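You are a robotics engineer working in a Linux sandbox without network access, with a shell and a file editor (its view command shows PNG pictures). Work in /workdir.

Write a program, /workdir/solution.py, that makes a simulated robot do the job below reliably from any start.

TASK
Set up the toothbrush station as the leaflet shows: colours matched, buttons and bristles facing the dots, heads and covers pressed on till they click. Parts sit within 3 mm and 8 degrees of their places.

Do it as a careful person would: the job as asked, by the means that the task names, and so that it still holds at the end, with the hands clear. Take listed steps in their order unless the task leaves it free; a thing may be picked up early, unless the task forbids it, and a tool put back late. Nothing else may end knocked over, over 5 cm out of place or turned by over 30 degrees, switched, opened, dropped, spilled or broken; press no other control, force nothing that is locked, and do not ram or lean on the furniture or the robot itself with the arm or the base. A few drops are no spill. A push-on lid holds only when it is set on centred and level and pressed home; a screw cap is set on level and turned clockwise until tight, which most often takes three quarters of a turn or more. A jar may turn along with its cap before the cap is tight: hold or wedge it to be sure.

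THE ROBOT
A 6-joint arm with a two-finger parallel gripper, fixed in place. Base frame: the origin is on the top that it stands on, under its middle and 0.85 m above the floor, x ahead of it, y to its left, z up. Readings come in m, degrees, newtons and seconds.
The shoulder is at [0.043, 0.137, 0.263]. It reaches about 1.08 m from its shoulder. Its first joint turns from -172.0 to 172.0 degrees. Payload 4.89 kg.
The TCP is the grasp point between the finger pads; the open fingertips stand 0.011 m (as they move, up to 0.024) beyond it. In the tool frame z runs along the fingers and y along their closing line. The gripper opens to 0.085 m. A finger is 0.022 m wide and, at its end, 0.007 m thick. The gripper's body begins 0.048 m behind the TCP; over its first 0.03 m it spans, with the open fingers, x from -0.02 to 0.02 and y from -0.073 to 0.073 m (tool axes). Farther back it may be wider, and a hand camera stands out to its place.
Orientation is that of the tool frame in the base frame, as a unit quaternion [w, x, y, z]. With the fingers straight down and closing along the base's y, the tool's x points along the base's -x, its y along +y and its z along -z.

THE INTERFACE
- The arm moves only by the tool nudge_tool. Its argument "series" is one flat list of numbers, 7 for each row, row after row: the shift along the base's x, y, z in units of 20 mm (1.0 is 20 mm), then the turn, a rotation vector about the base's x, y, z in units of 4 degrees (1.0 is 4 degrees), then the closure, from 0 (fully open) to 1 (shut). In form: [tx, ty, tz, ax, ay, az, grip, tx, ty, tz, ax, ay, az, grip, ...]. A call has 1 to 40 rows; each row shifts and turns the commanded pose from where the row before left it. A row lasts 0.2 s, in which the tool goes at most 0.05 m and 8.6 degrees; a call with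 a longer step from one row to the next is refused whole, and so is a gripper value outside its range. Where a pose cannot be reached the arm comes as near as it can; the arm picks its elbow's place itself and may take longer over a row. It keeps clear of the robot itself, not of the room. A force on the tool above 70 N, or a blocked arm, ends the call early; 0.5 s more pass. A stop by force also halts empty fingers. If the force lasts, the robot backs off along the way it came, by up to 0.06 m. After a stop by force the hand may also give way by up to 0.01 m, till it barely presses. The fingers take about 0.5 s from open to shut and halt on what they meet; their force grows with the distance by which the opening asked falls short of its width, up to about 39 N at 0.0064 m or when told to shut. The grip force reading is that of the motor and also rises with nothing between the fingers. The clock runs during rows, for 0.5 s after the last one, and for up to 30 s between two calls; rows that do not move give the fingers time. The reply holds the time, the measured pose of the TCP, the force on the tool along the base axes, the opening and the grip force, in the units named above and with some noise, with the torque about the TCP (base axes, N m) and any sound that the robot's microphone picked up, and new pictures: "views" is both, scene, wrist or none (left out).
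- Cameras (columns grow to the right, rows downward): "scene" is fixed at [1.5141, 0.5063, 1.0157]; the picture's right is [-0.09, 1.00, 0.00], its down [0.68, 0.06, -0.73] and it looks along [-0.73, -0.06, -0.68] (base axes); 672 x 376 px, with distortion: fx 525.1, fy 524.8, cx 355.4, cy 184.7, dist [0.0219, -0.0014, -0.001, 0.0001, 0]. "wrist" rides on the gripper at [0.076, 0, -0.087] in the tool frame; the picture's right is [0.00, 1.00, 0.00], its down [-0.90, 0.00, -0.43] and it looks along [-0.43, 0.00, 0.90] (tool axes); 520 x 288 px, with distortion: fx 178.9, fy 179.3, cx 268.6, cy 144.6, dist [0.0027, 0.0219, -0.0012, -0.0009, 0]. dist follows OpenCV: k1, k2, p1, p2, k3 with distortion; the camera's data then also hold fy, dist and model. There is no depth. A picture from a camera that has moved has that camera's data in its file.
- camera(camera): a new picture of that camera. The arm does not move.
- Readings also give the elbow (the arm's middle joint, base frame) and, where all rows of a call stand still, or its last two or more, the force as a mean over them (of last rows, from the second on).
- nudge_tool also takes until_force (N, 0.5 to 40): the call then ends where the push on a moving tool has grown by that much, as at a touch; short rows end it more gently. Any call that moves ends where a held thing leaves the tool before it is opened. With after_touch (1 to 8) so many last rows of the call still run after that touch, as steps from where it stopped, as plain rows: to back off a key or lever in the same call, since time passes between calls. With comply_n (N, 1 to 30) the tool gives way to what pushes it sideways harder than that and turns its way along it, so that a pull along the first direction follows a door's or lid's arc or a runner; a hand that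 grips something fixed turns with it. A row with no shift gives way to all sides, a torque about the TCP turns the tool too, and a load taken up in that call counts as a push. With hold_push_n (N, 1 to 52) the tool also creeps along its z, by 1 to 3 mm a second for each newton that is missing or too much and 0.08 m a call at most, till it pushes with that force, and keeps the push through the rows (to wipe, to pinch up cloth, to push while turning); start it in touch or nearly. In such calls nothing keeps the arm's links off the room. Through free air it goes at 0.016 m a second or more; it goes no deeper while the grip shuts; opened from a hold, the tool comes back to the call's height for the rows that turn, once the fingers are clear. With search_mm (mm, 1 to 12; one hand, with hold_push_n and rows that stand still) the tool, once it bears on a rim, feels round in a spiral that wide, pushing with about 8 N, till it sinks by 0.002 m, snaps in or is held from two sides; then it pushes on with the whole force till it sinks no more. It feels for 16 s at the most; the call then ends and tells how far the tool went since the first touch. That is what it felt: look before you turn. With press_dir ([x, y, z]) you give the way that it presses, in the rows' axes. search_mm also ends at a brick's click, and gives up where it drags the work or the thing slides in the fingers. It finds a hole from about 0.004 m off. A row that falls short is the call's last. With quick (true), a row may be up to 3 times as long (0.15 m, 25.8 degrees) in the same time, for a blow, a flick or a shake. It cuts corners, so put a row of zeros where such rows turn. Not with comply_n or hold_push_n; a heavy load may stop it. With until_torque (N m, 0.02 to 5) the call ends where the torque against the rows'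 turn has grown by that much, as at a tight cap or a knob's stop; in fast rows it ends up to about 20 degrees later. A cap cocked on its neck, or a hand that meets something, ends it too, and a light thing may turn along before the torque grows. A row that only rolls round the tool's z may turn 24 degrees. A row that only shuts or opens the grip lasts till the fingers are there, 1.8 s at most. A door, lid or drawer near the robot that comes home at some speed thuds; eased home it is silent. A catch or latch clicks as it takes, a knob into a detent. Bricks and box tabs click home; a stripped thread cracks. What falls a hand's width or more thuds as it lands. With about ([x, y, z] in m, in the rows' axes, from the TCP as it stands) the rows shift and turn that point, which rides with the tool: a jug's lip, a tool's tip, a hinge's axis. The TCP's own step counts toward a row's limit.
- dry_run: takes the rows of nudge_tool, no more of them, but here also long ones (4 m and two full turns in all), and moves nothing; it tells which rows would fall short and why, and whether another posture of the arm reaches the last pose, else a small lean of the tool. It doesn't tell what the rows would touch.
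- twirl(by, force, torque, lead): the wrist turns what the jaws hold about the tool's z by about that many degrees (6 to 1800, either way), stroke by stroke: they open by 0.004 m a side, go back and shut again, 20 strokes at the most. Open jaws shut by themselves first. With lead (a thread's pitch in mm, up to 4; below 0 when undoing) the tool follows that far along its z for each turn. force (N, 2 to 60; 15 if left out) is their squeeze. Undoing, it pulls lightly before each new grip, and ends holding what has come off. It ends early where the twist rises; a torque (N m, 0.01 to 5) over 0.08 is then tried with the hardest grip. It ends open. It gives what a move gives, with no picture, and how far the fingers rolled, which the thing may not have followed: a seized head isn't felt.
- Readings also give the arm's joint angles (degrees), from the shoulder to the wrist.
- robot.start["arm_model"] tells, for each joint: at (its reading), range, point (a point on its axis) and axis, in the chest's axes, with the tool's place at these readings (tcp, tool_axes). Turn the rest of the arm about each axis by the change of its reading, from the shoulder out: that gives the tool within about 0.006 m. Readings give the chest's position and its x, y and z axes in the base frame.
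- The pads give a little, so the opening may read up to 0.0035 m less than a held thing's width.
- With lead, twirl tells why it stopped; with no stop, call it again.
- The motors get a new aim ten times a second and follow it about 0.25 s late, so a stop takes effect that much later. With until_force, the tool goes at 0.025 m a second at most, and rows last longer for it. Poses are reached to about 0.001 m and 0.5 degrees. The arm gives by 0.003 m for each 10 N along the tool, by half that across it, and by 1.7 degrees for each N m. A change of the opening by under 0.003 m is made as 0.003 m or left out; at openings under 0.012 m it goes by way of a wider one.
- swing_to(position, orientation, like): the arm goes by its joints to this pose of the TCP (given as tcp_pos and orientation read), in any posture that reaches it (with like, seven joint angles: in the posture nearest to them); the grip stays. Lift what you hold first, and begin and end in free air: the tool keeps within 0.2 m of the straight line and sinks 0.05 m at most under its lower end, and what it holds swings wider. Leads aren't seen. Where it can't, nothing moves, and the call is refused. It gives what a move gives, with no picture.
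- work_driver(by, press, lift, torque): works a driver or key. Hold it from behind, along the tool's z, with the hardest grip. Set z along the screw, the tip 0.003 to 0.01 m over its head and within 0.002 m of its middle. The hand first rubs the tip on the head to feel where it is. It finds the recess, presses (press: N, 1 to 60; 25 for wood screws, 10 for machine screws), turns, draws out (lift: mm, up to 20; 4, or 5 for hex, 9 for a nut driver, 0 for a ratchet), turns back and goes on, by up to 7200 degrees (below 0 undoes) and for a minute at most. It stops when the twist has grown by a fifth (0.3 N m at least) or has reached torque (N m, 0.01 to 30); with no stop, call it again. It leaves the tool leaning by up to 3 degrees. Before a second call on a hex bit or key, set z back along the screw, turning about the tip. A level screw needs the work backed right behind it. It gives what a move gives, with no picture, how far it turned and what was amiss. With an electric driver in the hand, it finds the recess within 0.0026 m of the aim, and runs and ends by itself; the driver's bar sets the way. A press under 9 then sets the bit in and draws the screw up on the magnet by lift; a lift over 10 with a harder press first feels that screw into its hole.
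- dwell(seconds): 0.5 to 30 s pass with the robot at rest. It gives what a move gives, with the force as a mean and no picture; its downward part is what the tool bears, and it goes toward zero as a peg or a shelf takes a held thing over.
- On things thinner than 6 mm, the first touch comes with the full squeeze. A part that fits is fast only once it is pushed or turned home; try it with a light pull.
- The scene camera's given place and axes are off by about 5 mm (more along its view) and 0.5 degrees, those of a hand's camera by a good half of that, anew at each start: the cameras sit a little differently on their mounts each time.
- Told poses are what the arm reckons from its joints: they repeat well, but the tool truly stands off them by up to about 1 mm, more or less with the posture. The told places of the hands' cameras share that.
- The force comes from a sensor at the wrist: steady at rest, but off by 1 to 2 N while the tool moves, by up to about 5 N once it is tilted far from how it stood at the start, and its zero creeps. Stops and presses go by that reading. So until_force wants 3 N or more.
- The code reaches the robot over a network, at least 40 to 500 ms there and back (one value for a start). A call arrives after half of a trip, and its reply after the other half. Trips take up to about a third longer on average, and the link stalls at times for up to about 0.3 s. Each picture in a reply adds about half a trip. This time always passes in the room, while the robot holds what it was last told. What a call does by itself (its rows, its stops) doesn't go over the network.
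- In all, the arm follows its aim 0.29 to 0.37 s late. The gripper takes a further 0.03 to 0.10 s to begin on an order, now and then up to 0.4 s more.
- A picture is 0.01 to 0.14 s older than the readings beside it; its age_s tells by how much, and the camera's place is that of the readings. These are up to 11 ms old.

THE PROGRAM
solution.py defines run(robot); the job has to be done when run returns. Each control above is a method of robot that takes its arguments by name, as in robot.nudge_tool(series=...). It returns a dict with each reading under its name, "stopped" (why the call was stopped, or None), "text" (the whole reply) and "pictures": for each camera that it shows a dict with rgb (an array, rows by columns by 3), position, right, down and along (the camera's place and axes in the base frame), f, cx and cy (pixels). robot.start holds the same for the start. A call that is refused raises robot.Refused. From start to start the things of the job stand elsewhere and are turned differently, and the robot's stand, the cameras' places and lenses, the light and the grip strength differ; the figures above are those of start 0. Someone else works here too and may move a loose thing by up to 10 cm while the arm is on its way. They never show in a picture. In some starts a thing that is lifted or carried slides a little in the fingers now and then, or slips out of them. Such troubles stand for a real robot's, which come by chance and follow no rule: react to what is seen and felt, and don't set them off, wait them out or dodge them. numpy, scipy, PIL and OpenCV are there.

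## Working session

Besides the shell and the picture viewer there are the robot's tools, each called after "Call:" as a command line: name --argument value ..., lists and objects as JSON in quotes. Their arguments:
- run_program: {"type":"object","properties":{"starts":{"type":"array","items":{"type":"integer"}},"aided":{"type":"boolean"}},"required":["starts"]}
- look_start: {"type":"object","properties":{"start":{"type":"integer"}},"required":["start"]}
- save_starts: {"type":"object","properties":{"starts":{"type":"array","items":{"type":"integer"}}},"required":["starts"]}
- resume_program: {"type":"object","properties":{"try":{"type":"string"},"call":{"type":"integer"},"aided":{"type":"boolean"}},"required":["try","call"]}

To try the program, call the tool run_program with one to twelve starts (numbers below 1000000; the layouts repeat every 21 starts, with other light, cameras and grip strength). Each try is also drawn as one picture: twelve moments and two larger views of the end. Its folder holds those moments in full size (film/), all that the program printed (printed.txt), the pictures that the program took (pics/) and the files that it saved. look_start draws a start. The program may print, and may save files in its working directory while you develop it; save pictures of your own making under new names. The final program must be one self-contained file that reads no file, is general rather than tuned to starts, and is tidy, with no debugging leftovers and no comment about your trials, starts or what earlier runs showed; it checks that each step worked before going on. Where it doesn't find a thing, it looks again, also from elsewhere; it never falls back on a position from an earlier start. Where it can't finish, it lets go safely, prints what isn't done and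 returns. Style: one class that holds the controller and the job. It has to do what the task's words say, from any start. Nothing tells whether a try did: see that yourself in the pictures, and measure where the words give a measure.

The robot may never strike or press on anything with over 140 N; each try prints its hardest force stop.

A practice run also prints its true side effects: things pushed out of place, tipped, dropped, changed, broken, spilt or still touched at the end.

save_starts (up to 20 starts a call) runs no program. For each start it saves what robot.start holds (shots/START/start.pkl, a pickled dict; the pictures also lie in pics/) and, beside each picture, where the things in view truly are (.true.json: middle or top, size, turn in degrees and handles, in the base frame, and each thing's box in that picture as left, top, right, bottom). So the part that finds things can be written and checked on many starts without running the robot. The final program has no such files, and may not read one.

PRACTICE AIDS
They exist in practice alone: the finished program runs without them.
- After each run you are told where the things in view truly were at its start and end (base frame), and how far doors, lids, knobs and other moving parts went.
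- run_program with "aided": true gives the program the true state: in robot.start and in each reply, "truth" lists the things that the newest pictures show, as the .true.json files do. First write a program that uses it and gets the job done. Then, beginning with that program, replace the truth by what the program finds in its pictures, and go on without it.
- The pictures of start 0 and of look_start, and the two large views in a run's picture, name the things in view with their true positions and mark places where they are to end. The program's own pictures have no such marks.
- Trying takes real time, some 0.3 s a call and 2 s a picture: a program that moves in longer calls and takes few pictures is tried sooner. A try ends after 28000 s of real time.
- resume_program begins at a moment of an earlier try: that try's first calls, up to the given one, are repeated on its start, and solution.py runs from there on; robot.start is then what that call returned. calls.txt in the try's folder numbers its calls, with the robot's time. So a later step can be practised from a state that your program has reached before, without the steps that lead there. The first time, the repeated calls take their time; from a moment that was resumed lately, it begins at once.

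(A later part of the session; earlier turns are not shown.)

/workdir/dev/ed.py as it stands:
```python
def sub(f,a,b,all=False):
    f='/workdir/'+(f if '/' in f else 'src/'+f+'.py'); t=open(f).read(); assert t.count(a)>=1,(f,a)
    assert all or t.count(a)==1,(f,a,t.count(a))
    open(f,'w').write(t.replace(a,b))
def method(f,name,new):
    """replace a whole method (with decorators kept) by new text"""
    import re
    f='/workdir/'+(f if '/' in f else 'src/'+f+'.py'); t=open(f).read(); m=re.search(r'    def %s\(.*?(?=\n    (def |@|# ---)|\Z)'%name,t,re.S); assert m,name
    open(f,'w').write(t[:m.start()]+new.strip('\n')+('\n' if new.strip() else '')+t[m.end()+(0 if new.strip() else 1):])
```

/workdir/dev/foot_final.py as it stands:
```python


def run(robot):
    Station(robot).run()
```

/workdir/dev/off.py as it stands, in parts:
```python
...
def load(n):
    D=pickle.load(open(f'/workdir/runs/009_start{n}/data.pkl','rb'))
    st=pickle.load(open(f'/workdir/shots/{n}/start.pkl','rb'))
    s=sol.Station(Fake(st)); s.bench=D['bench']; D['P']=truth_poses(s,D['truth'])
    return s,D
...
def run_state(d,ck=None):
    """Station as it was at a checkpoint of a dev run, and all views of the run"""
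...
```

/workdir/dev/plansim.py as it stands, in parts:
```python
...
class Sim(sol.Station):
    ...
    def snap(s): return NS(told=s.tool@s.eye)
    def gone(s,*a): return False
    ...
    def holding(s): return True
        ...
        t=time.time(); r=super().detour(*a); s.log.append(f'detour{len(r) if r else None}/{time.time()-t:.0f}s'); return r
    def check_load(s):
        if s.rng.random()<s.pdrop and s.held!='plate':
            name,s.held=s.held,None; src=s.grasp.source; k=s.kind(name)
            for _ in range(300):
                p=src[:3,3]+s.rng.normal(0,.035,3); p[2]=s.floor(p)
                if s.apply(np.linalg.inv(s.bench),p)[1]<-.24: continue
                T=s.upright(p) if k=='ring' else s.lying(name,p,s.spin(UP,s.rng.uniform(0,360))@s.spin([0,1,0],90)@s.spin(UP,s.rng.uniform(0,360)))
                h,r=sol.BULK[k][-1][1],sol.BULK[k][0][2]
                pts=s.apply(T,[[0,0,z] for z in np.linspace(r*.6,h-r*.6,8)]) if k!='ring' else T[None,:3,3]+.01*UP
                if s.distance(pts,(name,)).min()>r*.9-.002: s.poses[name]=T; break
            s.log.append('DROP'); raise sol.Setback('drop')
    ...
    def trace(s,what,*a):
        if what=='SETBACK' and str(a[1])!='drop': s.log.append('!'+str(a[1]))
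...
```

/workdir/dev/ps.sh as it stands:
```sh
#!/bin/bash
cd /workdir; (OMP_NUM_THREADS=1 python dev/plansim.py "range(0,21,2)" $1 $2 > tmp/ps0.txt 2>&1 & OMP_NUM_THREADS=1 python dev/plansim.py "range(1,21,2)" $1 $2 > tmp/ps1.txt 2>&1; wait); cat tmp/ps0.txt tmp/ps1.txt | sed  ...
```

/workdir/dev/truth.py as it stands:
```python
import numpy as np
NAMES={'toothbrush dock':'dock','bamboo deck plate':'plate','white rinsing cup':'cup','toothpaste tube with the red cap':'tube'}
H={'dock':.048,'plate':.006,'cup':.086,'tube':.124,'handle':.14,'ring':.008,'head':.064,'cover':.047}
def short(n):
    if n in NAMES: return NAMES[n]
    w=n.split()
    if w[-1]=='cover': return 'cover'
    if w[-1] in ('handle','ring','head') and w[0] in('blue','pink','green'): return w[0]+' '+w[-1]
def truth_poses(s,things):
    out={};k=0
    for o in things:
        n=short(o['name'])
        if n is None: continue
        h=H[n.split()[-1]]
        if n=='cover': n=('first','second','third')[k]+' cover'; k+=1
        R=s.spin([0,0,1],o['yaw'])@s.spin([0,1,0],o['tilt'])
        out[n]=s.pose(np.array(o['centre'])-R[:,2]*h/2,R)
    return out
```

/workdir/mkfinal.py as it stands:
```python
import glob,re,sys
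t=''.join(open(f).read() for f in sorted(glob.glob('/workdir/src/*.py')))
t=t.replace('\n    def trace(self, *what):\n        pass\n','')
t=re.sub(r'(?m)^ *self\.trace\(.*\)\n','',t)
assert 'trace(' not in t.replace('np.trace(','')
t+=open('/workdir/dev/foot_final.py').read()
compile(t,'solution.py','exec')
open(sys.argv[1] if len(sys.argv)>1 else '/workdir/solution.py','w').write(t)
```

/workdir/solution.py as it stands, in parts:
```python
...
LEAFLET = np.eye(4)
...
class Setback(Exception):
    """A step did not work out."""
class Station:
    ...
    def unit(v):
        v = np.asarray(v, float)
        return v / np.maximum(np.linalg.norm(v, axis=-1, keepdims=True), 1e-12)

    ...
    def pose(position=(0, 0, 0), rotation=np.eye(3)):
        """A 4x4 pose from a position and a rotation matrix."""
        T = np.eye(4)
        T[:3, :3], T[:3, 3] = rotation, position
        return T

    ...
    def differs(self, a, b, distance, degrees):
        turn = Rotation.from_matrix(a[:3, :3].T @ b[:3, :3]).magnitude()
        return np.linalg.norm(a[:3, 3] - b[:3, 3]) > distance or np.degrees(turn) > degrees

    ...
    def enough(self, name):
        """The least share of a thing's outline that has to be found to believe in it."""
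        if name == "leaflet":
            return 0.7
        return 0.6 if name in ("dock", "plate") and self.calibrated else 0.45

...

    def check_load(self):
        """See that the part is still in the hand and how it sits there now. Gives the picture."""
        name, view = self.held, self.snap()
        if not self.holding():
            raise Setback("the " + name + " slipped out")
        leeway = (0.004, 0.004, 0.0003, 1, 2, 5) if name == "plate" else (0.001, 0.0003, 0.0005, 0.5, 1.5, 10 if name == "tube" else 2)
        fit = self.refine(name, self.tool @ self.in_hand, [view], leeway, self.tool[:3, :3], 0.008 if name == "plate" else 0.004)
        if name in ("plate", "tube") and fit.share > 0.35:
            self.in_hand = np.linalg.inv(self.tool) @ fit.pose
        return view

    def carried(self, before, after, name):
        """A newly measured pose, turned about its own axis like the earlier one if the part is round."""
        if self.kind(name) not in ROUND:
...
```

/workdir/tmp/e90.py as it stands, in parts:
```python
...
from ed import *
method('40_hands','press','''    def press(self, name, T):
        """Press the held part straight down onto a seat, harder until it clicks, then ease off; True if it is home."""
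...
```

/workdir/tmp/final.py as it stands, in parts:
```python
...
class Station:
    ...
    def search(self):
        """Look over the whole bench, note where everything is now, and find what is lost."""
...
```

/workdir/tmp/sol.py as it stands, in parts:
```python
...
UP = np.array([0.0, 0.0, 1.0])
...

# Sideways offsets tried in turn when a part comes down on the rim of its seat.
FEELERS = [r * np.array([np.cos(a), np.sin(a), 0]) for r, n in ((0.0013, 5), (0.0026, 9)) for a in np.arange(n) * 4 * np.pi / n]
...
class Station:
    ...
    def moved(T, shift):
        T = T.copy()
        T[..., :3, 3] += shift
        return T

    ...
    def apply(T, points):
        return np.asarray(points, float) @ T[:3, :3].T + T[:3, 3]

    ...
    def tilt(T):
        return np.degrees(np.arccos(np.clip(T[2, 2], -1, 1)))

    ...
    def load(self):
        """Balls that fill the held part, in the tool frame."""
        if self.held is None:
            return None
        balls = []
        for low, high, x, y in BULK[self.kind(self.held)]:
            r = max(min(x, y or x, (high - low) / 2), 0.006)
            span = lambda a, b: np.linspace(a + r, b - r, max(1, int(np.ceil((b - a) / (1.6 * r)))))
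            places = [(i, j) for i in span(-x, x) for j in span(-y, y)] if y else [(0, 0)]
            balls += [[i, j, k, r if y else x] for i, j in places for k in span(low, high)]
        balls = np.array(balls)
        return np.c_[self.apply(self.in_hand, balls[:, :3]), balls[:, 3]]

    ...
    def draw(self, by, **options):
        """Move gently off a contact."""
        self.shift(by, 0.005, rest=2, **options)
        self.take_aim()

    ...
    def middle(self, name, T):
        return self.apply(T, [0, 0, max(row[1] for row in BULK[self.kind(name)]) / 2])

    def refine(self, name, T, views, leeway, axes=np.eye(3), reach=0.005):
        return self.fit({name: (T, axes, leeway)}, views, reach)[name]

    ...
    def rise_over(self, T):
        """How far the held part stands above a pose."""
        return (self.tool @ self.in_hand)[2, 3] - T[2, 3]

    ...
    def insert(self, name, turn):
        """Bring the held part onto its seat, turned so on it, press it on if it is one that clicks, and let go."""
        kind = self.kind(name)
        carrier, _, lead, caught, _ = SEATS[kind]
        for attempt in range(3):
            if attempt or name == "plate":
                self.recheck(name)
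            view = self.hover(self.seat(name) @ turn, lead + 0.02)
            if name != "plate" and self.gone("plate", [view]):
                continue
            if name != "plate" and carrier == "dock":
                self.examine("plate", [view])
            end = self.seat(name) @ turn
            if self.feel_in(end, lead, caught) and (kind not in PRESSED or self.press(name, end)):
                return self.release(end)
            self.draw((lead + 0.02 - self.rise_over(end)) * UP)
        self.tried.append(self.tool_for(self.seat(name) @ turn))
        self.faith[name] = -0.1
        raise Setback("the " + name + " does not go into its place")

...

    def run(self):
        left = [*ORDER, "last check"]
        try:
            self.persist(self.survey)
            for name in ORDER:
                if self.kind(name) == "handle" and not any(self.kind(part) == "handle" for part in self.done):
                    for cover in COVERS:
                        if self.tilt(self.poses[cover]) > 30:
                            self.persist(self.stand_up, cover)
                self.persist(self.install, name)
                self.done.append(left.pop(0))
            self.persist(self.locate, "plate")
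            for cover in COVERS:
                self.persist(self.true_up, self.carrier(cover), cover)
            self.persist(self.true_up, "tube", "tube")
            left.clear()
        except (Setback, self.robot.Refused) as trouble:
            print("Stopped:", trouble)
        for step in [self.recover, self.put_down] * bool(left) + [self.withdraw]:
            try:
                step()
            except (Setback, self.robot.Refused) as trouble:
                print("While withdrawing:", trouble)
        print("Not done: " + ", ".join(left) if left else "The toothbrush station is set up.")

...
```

```bash
cd /workdir; cat > tmp/t67.py <<'EOF'
import sys,re; sys.path.insert(0,'/workdir/dev')
from off import *
ds=[d for d in sorted(glob.glob('runs/02[1457]_*'))+['runs/019_start28'] if os.path.exists(d+'/dev.log')][int(sys.argv[1])::2]
out=[]
for d in ds:
    num=lambda f:int(f.split('_')[-1][:-4]); cks=sorted(map(num,glob.glob(d+'/ck_*.pkl')))
    s,V=run_state(d); V={v.n:v for v in V}; stand=s.fixtures['stand']; cur=None
    for l in open(d+'/dev.log'):
        m=re.match(r'\[(\d+) .*?load (.*?) kept err\[(.*?)\]',l)
        if not m or m.group(2)=='plate': continue
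        n,name=int(m.group(1)),m.group(2); e=np.array(list(map(float,m.group(3).split())))
        if n not in V or np.linalg.norm(e)<4 and np.random.rand()>.5: continue
        ck=max(c for c in cks if c<=n)
        if ck!=cur: s.poses=pickle.load(open(f'{d}/ck_{ck}.pkl','rb'))['poses']; cur=ck
        v=V[n]; s.held=name; T=v.tool@v.in_hand; R=[]
        for dz in (0,.004,.008,.012,.016,.02):
            f=s.refine(name,s.moved(T,-dz*sol.UP),[v],(0.001,0.0003,0.001,0.5,1.5,10 if name=='tube' else 2),v.tool[:3,:3],0.003)
            R.append((f.share,f.count,(s.middle(name,T)-s.middle(name,f.pose))[2]*1000))
        v.maps={}; out.append((d,n,name,e,s.tilt(T),180-s.tilt(v.tool),np.array(R)))
pickle.dump(out,open(f'tmp/slide{sys.argv[1]}.pkl','wb'))
EOF
(OMP_NUM_THREADS=1 python tmp/t67.py 0 & OMP_NUM_THREADS=1 python tmp/t67.py 1; wait); cat > tmp/t68.py <<'EOF'
import pickle,numpy as np,collections
np.set_printoptions(precision=2,suppress=True,linewidth=170)
O=pickle.load(open('tmp/slide0.pkl','rb'))+pickle.load(open('tmp/slide1.pkl','rb')); G=collections.defaultdict(list)
for d,n,name,e,t,l,R in O:
    k=name.split()[-1]; far=R[:,2]>6; gain=(R[far,0].max() if far.any() else 0)-max(R[R[:,2]<4,0].max(initial=0),0)
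    if e[2]>5: print('SLID',d[5:],n,name,e,round(l),R[:,0],R[:,2].round(),f'gain {gain:.2f}')
    elif np.linalg.norm(e)<4:
        G[k].append(gain)
        if gain>.08: print('  false',d[5:],n,name,e,round(t),round(l),R[:,0],R[:,1],R[:,2].round(),f'gain {gain:.2f}')
for k,v in G.items(): print(k,len(v),np.percentile(v,[50,90,99,100]))
EOF
python tmp/t68.py
```

```text
  false 021_start22 367 pink ring [0.4 0.  0.3] 0 0 [0.44 0.61 0.64 0.65 0.17 0.17] [80. 80. 80. 80. 80. 80.] [-0.  4.  7. 10. 18. 21.] gain 0.21
  false 021_start36 132 third cover [ 0.  -0.3 -0.3] 89 53 [0.69 0.72 0.81 0.7  0.36 0.3 ] [71. 71. 70. 70. 70. 70.] [ 0.  4.  6. 10. 14. 19.] gain 0.10
  false 021_start36 213 green handle [ 1.  -0.9  0.7] 1 1 [0.61 0.66 0.68 0.64 0.64 0.71] [95. 95. 95. 94. 98. 98.] [ 1.  4.  8. 11. 17. 20.] gain 0.10
  false 021_start38 267 green handle [ 0.  -0.7  0.3] 0 15 [0.49 0.57 0.6  0.62 0.62 0.63] [72. 80. 81. 81. 81. 81.] [ 1.  4.  8. 12. 15. 19.] gain 0.14
  false 021_start38 269 green handle [ 0.8 -0.3 -0.1] 0 15 [0.56 0.61 0.67 0.71 0.58 0.65] [70. 79. 83. 82. 76. 88.] [ 1.  4.  8. 11. 16. 20.] gain 0.15
  false 021_start40 286 green ring [-0.2  0.3 -0.4] 1 1 [0.61 0.65 0.7  0.7  0.59 0.19] [80. 80. 80. 80. 80. 80.] [-0.  5.  7. 10. 13. 21.] gain 0.09
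  false 021_start46 291 pink ring [-0.5 -1.  -0.8] 0 0 [0.53 0.64 0.62 0.62 0.21 0.21] [80. 80. 80. 80. 80. 80.] [-0.  4.  7.  9. 18. 21.] gain 0.10
SLID 024_start47 260 green handle [ 0.1 -0.4 13.3] 0 [0.68 0.69 0.75 0.82 0.74 0.67] [ 1.  4.  9. 12. 16. 20.] gain 0.13
SLID 024_start47 262 green handle [-0.2 -1.  12.7] 1 [0.51 0.63 0.72 0.85 0.91 0.74] [ 1.  4.  9. 13. 16. 20.] gain 0.40
SLID 024_start47 314 green handle [-0.3 -1.6 13.3] 0 [0.55 0.64 0.78 0.84 0.9  0.7 ] [ 1.  4.  9. 12. 16. 20.] gain 0.35
SLID 024_start47 365 green handle [ 1.8 -2.4 16. ] 0 [0.26 0.3  0.36 0.43 0.49 0.48] [ 1.  5.  8. 13. 16. 19.] gain 0.23
SLID 024_start47 369 green handle [ 2.3 -1.3 16.3] 0 [0.32 0.26 0.3  0.39 0.37 0.24] [ 1.  5.  8. 13. 16. 20.] gain 0.07
  false 025_start100 268 pink ring [-0.8  0.5  0.1] 0 0 [0.57 0.68 0.7  0.68 0.16 0.15] [80. 80. 80. 80. 80. 80.] [-0.  5.  7. 10. 18. 21.] gain 0.12
  false 025_start84 149 tube [-0.3 -0.8 -0.6] 0 0 [0.36 0.54 0.59 0.47 0.42 0.37] [111. 106. 111. 115. 120. 126.] [ 0.  4.  8. 12. 16. 20.] gain 0.23
  false 027_start106 247 tube [-0.5  0.1 -0.7] 0 36 [0.51 0.54 0.61 0.55 0.51 0.51] [61. 57. 57. 53. 51. 45.] [ 0.  4.  8. 12. 16. 20.] gain 0.11
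  false 027_start106 407 pink ring [-1.   0.  -0.1] 0 1 [0.46 0.56 0.57 0.61 0.2  0.24] [80. 80. 80. 80. 80. 80.] [-0.  5.  7. 10. 18. 21.] gain 0.15
SLID 027_start126 144 blue handle [ 0.7 -0.8 11.5] 0 [0.62 0.68 0.71 0.69 0.67 0.61] [ 0.  5.  8. 12. 15. 19.] gain 0.09
SLID 027_start126 146 blue handle [ 0.3 -0.6 11.4] 0 [0.68 0.77 0.8  0.8  0.77 0.62] [ 2.  5.  9. 12. 15. 19.] gain 0.12
  false 027_start131 166 third cover [1.2 0.3 0.4] 0 65 [0.59 0.66 0.74 0.67 0.46 0.43] [70. 70. 70. 70. 70. 70.] [ 1.  4.  6.  9. 13. 19.] gain 0.09
  false 027_start131 313 pink ring [ 0.8 -0.3 -0.5] 0 0 [0.51 0.61 0.62 0.62 0.21 0.23] [80. 80. 80. 80. 80. 80.] [-1.  4.  7. 10. 18. 21.] gain 0.11
  false 019_start28 103 tube [-0.4 -0.6  0. ] 0 35 [0.45 0.61 0.38 0.53 0.44 0.54] [60. 56. 58. 55. 57. 52.] [ 0.  4.  8. 12. 16. 20.] gain 0.09
SLID 019_start28 188 pink handle [-0.3  0.1 15.7] 0 [0.61 0.72 0.74 0.79 0.83 0.86] [ 1.  4.  9. 13. 16. 19.] gain 0.25
SLID 019_start28 190 pink handle [ 0.8 -0.8 16. ] 1 [0.68 0.71 0.73 0.84 0.86 0.87] [ 1.  5.  9. 13. 16. 19.] gain 0.19
  false 019_start28 739 second cover [-0.1 -0.9  0.2] 0 0 [0.43 0.37 0.36 0.4  0.49 0.56] [70. 70. 70. 70. 70. 70.] [-0.  2.  5. 11. 16. 20.] gain 0.13
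  false 021_start26 303 pink ring [-0.1  1.  -0.7] 1 1 [0.42 0.51 0.5  0.51 0.12 0.19] [80. 80. 80. 80. 80. 80.] [-0.  4.  7. 10. 18. 22.] gain 0.09
SLID 021_start35 603 green head [-0.1 -0.8  9.7] 0 [0.29 0.61 0.71 0.73 0.72 0.48] [ 1.  6.  9. 11. 15. 18.] gain 0.44
SLID 021_start35 654 green head [-0.3 -0.5  9.1] 1 [0.38 0.59 0.71 0.72 0.7  0.34] [ 1.  5.  9. 11. 15. 20.] gain 0.34
SLID 021_start35 706 green head [ 0.2 -0.3  9.8] 0 [0.32 0.56 0.73 0.76 0.72 0.57] [ 1.  6.  9. 11. 15. 18.] gain 0.44
SLID 021_start35 753 green head [ 1.1 -0.3  9.2] 0 [0.26 0.48 0.59 0.67 0.69 0.6 ] [ 1.  6.  9. 12. 15. 18.] gain 0.43
  false 021_start39 349 pink ring [ 0.6  0.2 -0.3] 0 1 [0.5  0.26 0.66 0.62 0.59 0.19] [80. 80. 80. 80. 80. 80.] [-0.  3.  8. 10. 13. 21.] gain 0.16
  false 021_start39 380 green ring [-0.  -0.1 -0.3] 1 1 [0.55 0.62 0.62 0.65 0.46 0.25] [80. 80. 80. 80. 80. 80.] [ 1.  4.  7. 10. 13. 22.] gain 0.10
  false 021_start49 105 tube [ 0.3 -0.9 -0.5] 0 35 [0.48 0.68 0.56 0.59 0.59 0.58] [61. 59. 54. 54. 51. 50.] [ 0.  4.  8. 12. 16. 20.] gain 0.12
  false 024_start45 138 tube [ 0.1  1.6 -0.7] 0 1 [0.46 0.58 0.55 0.56 0.4  0.46] [112. 113. 115. 116. 121. 126.] [ 0.  4.  8. 11. 16. 20.] gain 0.10
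  false 024_start70 117 tube [0.4 0.3 0.5] 0 35 [0.51 0.61 0.6  0.58 0.52 0.42] [71. 64. 63. 59. 58. 55.] [ 1.  4.  8. 12. 16. 20.] gain 0.10
  false 025_start101 236 green handle [ 0.1 -0.   0.1] 0 15 [0.47 0.5  0.56 0.59 0.58 0.59] [92. 94. 87. 88. 93. 94.] [ 0.  4.  8. 11. 16. 20.] gain 0.09
  false 025_start81 465 pink head [-0.1 -0.8 -2.9] 86 50 [0.26 0.31 0.3  0.36 0.48 0.27] [43. 72. 67. 58. 60. 88.] [ 0.  7.  9. 11. 16. 20.] gain 0.23
SLID 025_start81 467 pink head [11.9 -6.  10.1] 36 [0.38 0.28 0.24 0.27 0.21 0.25] [-0.  4.  8. 12. 16. 20.] gain -0.11
SLID 025_start81 522 pink head [ 0.6 -3.  10.1] 1 [0.36 0.21 0.28 0.27 0.3  0.4 ] [ 1.  4.  8. 12. 16. 20.] gain 0.03
  false 025_start90 386 pink ring [-1.  -0.2 -1.2] 0 0 [0.41 0.62 0.62 0.64 0.19 0.19] [80. 80. 80. 80. 80. 80.] [-1.  5.  7. 10. 17. 20.] gain 0.22
  false 025_start94 112 tube [-0.3 -0.4 -0.2] 0 35 [0.5  0.53 0.53 0.62 0.59 0.67] [52. 53. 53. 55. 54. 52.] [ 0.  4.  8. 12. 16. 20.] gain 0.17
  false 025_start94 148 second cover [0.2 1.4 3.2] 0 55 [0.49 0.67 0.71 0.66 0.61 0.51] [70. 70. 70. 70. 70. 70.] [ 2.  5.  8. 11. 14. 17.] gain 0.23
  false 025_start97 119 tube [-0.5  0.  -0.5] 0 46 [0.55 0.61 0.71 0.68 0.64 0.54] [55. 56. 55. 60. 59. 63.] [ 0.  4.  8. 12. 16. 20.] gain 0.10
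  false 025_start97 199 second cover [-0.  -0.9 -0.1] 0 65 [0.4  0.53 0.63 0.61 0.37 0.49] [70. 70. 70. 70. 70. 70.] [ 1.  4.  6.  9. 15. 20.] gain 0.10
  false 027_start119 311 green handle [1.1 0.  0.2] 0 1 [0.54 0.55 0.56 0.56 0.53 0.63] [80. 84. 85. 87. 96. 97.] [-0.  4.  8. 11. 17. 21.] gain 0.09
  false 027_start136 160 tube [ 0.1  0.4 -0.2] 0 35 [0.32 0.54 0.47 0.48 0.47 0.25] [56. 61. 57. 54. 49. 51.] [ 0.  4.  8. 12. 16. 20.] gain 0.16
  false 027_start142 266 pink ring [ 0.9  0.  -0.2] 0 0 [0.41 0.62 0.62 0.61 0.49 0.14] [80. 80. 80. 80. 80. 80.] [-0.  4.  7. 10. 13. 21.] gain 0.21
handle 148 [-0.08  0.03  0.12  0.15]
ring 126 [-0.19  0.07  0.21  0.22]
head 129 [-0.19 -0.07  0.06  0.23]
cover 214 [-0.16  0.    0.1   0.23]
cup 38 [-0.29 -0.15 -0.09 -0.07]
tube 53 [-0.04  0.1   0.2   0.23]
```

```bash
cd /workdir; python - <<'EOF'
import sys; sys.path.insert(0,'/workdir/dev')
from ed import *
sub('00_head','''# Sideways offsets tried''','''# How far a carried part may slide down in the fingers unseen.
SAG = 0.014

# Sideways offsets tried''')
sub('10_arm','''        """Balls that fill the held part, in the tool frame."""''','''        """Balls that fill the held part, and the room it would take if it slid down, in the tool frame."""''')
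sub('10_arm','''        balls = np.array(balls)
        return np.c_[self.apply(self.in_hand, balls[:, :3]), balls[:, 3]]''','''        balls = np.c_[self.apply(self.in_hand, np.array(balls)[:, :3]), np.array(balls)[:, 3]]
        return balls if self.held == "plate" else np.vstack([balls, balls - SAG * np.r_[self.tool[2, :3], 0]])''')
sub('40_hands','self.draw((lead + 0.02 - self.rise_over(end)) * UP)','self.draw((lead + 0.02 + SAG - self.rise_over(end)) * UP)')
EOF
timeout 570 dev/ps.sh 0 0
```

```text
0 OK 16s ov4 !views2 tube detour5/0s detour5/0s
2 OK 24s ov4
4 OK 21s ov4 !views2 tube detour3/0s detour3/0s
6 OK 27s ov4
8 OK 21s ov4 detour5/0s detour4/0s detour3/0s detour5/1s detour3/0s detour3/0s
10 OK 24s ov4
12 OK 24s ov4 detour4/0s detour4/0s
14 OK 23s ov4 detour4/0s detour7/1s detour6/0s detour4/0s
16 OK 14s ov4 !views2 tube
18 OK 19s ov4
20 OK 14s ov4 detour3/0s detour3/0s detour3/0s detour3/0s detour4/0s detour3/0s detour4/0s detour3/0s detour4/0s detour3/0s
1 OK 14s ov4 detour4/0s detour3/0s
3 OK 37s ov4 detour5/0s detour4/0s detour4/0s
5 OK 25s ov4 !views2 tube detour3/0s detour4/0s detour4/0s detour4/0s
7 OK 20s ov4 detour3/0s detour3/0s detour3/0s detour3/0s
9 OK 15s ov4 !views2 tube detour3/0s
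11 OK 35s ov4 !views2 tube detour4/0s
13 OK 26s ov4
15 OK 21s ov4
17 OK 26s ov4 detour5/0s detour3/0s
19 OK 14s ov4 detour4/0s detour3/0s
```

```bash
cd /workdir; python mkfinal.py tmp/final.py; python - <<'EOF'
import ast,re,collections
t=open('/workdir/tmp/final.py').read(); T=ast.parse(t)
names=collections.Counter(n.id for n in ast.walk(T) if isinstance(n,ast.Name) and isinstance(n.ctx,ast.Load))
attrs=collections.Counter(n.attr for n in ast.walk(T) if isinstance(n,ast.Attribute) and isinstance(n.ctx,ast.Load))
for n in T.body:
    if isinstance(n,ast.Assign):
        for x in n.targets:
            if isinstance(x,ast.Name) and not names[x.id]: print('unused const',x.id)
    if isinstance(n,(ast.Import,ast.ImportFrom)):
        for a in n.names:
            if not names[a.asname or a.name]: print('unused import',a.name)
for f in ast.walk(T):
    if isinstance(f,ast.FunctionDef):
        if not attrs[f.name] and not names[f.name] and not f.name.endswith('_map'): print('unused def',f.name)
        ld={n.id for n in ast.walk(f) if isinstance(n,ast.Name) and isinstance(n.ctx,ast.Load)}
        st={n.id for n in ast.walk(f) if isinstance(n,ast.Name) and isinstance(n.ctx,ast.Store)}|{a.arg for a in f.args.args}
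        if st-ld-{'_','self'}: print('unused local',f.name,st-ld-{'_','self'})
print('attrs never read',{n.attr for n in ast.walk(T) if isinstance(n,ast.Attribute) and isinstance(n.ctx,ast.Store) and not attrs[n.attr]})
print('classes',[n.name for n in T.body if isinstance(n,ast.ClassDef)],'max line',max(map(len,t.splitlines())),sum(len(l)>130 for l in t.splitlines()))
print([l.strip() for l in t.splitlines() if re.search(r'\b(start \d|trial|debug|earlier run|open\(|pickle|truth)',l)])
EOF
```

```text
unused def __init__
attrs never read set()
classes ['Setback', 'Station'] max line 138 6
[]
```

```bash
cd /workdir; python - <<'EOF'
import sys; sys.path.insert(0,'/workdir/dev')
from ed import *
sub('60_job','''        except (Setback, self.robot.Refused) as trouble:
            print("Stopped:", trouble)''','''        except Exception as trouble:
            print("Stopped:", trouble)''')
sub('60_job','''    def run(self):
''','''    def run(self):
        """Do the leaflet's steps in order; whatever goes wrong, end with the hand empty and say what is left."""
''')
EOF
awk 'length>126 {print FILENAME":"FNR": "$0}' src/*.py
```

```text
src/00_head.py:104: FEELERS = [r * np.array([np.cos(a), np.sin(a), 0]) for r, n in ((0.0013, 5), (0.0026, 9)) for a in np.arange(n) * 4 * np.pi / n]
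src/10_arm.py:147:             near = np.flatnonzero((np.abs(x - T[0, 3]) < reach[0]) & (np.abs(y - T[1, 3]) < reach[1]) & (z < T[2, 3] + reach[2]))
src/10_arm.py:335:         outs = self.unit([UP, -here[:3, 2], UP + self.unit((self.hub - here[:3, 3]) * [1, 1, 0]), UP - 0.6 * self.bench[:3, 1]])
src/10_arm.py:336:         ways = np.array([here] + [self.moved(here, d * out) for d in (0.02, 0.04, 0.07, 0.11, 0.16, 0.22, 0.3) for out in outs])
src/35_find.py:13:             return [(frame(0.092, 0.055, 0.034) + frame(0.05, 0.02, 0.034), "dark", 1), (frame(0.125, 0.087, 0.016), "dark", -1)]
src/35_find.py:30:             return [(axis(0.035, 0.045, 0.095, 0.105) + circle(0.009, 0.07, 0.1), colour, 1), (circle(0.025, 0.07, 0.1), colour, -0.8)]
src/35_find.py:61:         cells = [[np.round(self.apply(T, points) / [step, step, 0.004]).astype(int) for points, _, _ in probes] for T in attitudes]
src/35_find.py:135:             if leaning.share > max(fit.share + 0.1, self.enough(name) + 0.05) and self.differs(fit.pose, leaning.pose, 0.004, 6):
src/40_hands.py:11:                 pose=self.pose(point + R[:, 2] * (depth - self.tip(width)), R), width=width, opening=width + play, depth=depth,
src/40_hands.py:216:         leeway = (0.004, 0.004, 0.0003, 1, 2, 5) if name == "plate" else (0.001, 0.0003, 0.0005, 0.5, 1.5, 10 if name == "tube" else 2)
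src/40_hands.py:217:         fit = self.refine(name, self.tool @ self.in_hand, [view], leeway, self.tool[:3, :3], 0.008 if name == "plate" else 0.004)
src/50_see.py:14:         self.fixtures["leaflet"] = [(self.bench @ LEAFLET @ self.pose([0, 0.152, -0.006]), np.array([0.213, 0.156, 0.008]), False)]
src/50_see.py:131:             views += self.look(top, 1, self.eye[:3, 3] + [-0.008, 0, 0.065], (name,), leans=(0, 15), prefer=lambda rays: -20 * rays[:, 2])
src/50_see.py:192:                          and np.linalg.norm(self.poses[other][:2, 3] - self.poses[name][:2, 3]) < 0.16 and self.gone(other, views))
```

```bash
cd /workdir; python - <<'EOF'
import sys; sys.path.insert(0,'/workdir/dev')
from ed import *
sub('00_head','0]) for r, n in ((0.0013, 5), (0.0026, 9)) for a in','0])\n           for r, n in ((0.0013, 5), (0.0026, 9)) for a in')
sub('10_arm','< reach[1]) & (z < T[2, 3] + reach[2]))','< reach[1])\n                                  & (z < T[2, 3] + reach[2]))')
sub('10_arm','''        outs = self.unit([UP, -here[:3, 2], UP + self.unit((self.hub - here[:3, 3]) * [1, 1, 0]), UP - 0.6 * self.bench[:3, 1]])
        ways = np.array([here] + [self.moved(here, d * out) for d in (0.02, 0.04, 0.07, 0.11, 0.16, 0.22, 0.3) for out in outs])''',
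'''        inward = self.unit((self.hub - here[:3, 3]) * [1, 1, 0])
        outs = self.unit([UP, -here[:3, 2], UP + inward, UP - 0.6 * self.bench[:3, 1]])
        ways = np.array([here] + [self.moved(here, d * out)
                                  for d in (0.02, 0.04, 0.07, 0.11, 0.16, 0.22, 0.3) for out in outs])''')
sub('35_find','"dark", 1), (frame(0.125','"dark", 1),\n                    (frame(0.125')
sub('35_find','colour, 1), (circle(0.025, 0.07, 0.1)','colour, 1),\n                    (circle(0.025, 0.07, 0.1)')
sub('35_find','for points, _, _ in probes] for T in attitudes]','for points, _, _ in probes]\n                 for T in attitudes]')
sub('35_find','''            if leaning.share > max(fit.share + 0.1, self.enough(name) + 0.05) and self.differs(''','''            better = leaning.share > max(fit.share + 0.1, self.enough(name) + 0.05)
            if better and self.differs(''')
sub('40_hands','''opening=width + play, depth=depth,
                cost=cost''','''opening=width + play,
                depth=depth, cost=cost''')
method('40_hands','check_load','''    def check_load(self):
        """See that the part is still in the hand, and how the plate or the soft tube sits there now. Gives the picture."""
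        name, view = self.held, self.snap()
        if not self.holding():
            raise Setback("the " + name + " slipped out")
        if name in SHIFTING:
            leeway, reach = SHIFTING[name]
            fit = self.refine(name, self.tool @ self.in_hand, [view], leeway, self.tool[:3, :3], reach)
            self.trace("load", name, fit, view)
            if fit.share > 0.35:
                self.in_hand = np.linalg.inv(self.tool) @ fit.pose
        return view
''')
sub('00_head','''# How far a carried part may slide''','''# The parts that shift as they are gripped: leeway along and about the tool's axes, and how far off their edges are sought.
SHIFTING = {"plate": ((0.004, 0.004, 0.0003, 1, 2, 5), 0.008), "tube": ((0.001, 0.0003, 0.0005, 0.5, 1.5, 10), 0.004)}

# How far a carried part may slide''')
sub('50_see','''        self.fixtures["leaflet"] = [(self.bench @ LEAFLET @ self.pose([0, 0.152, -0.006]), np.array([0.213, 0.156, 0.008]), False)]''',
'''        board = self.bench @ LEAFLET @ self.pose([0, 0.152, -0.006])
        self.fixtures["leaflet"] = [(board, np.array([0.213, 0.156, 0.008]), False)]''')
sub('50_see','leans=(0, 15), prefer=lambda rays: -20','leans=(0, 15),\n                               prefer=lambda rays: -20')
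sub('50_see','< 0.16 and self.gone(other, views))','< 0.16\n                         and self.gone(other, views))')
EOF
python mkfinal.py; cp solution.py tmp/final_v2.py; awk 'length>126' solution.py | wc -l; wc -l solution.py; OMP_NUM_THREADS=1 timeout 200 python dev/plansim.py "[3]" 0 0 | cut -c1-100; diff tmp/final_v1.py solution.py | grep -c '^[<>]'
```

```text
0
1722 solution.py
3 OK 35s ov4 ppl:0/6 ccu:20/10 ttu:0/10 fcoL:65/1 scoL:65/1 tcoL:90/5 tcoL:45/5 bha:0/10 detour5/0s 
65
```

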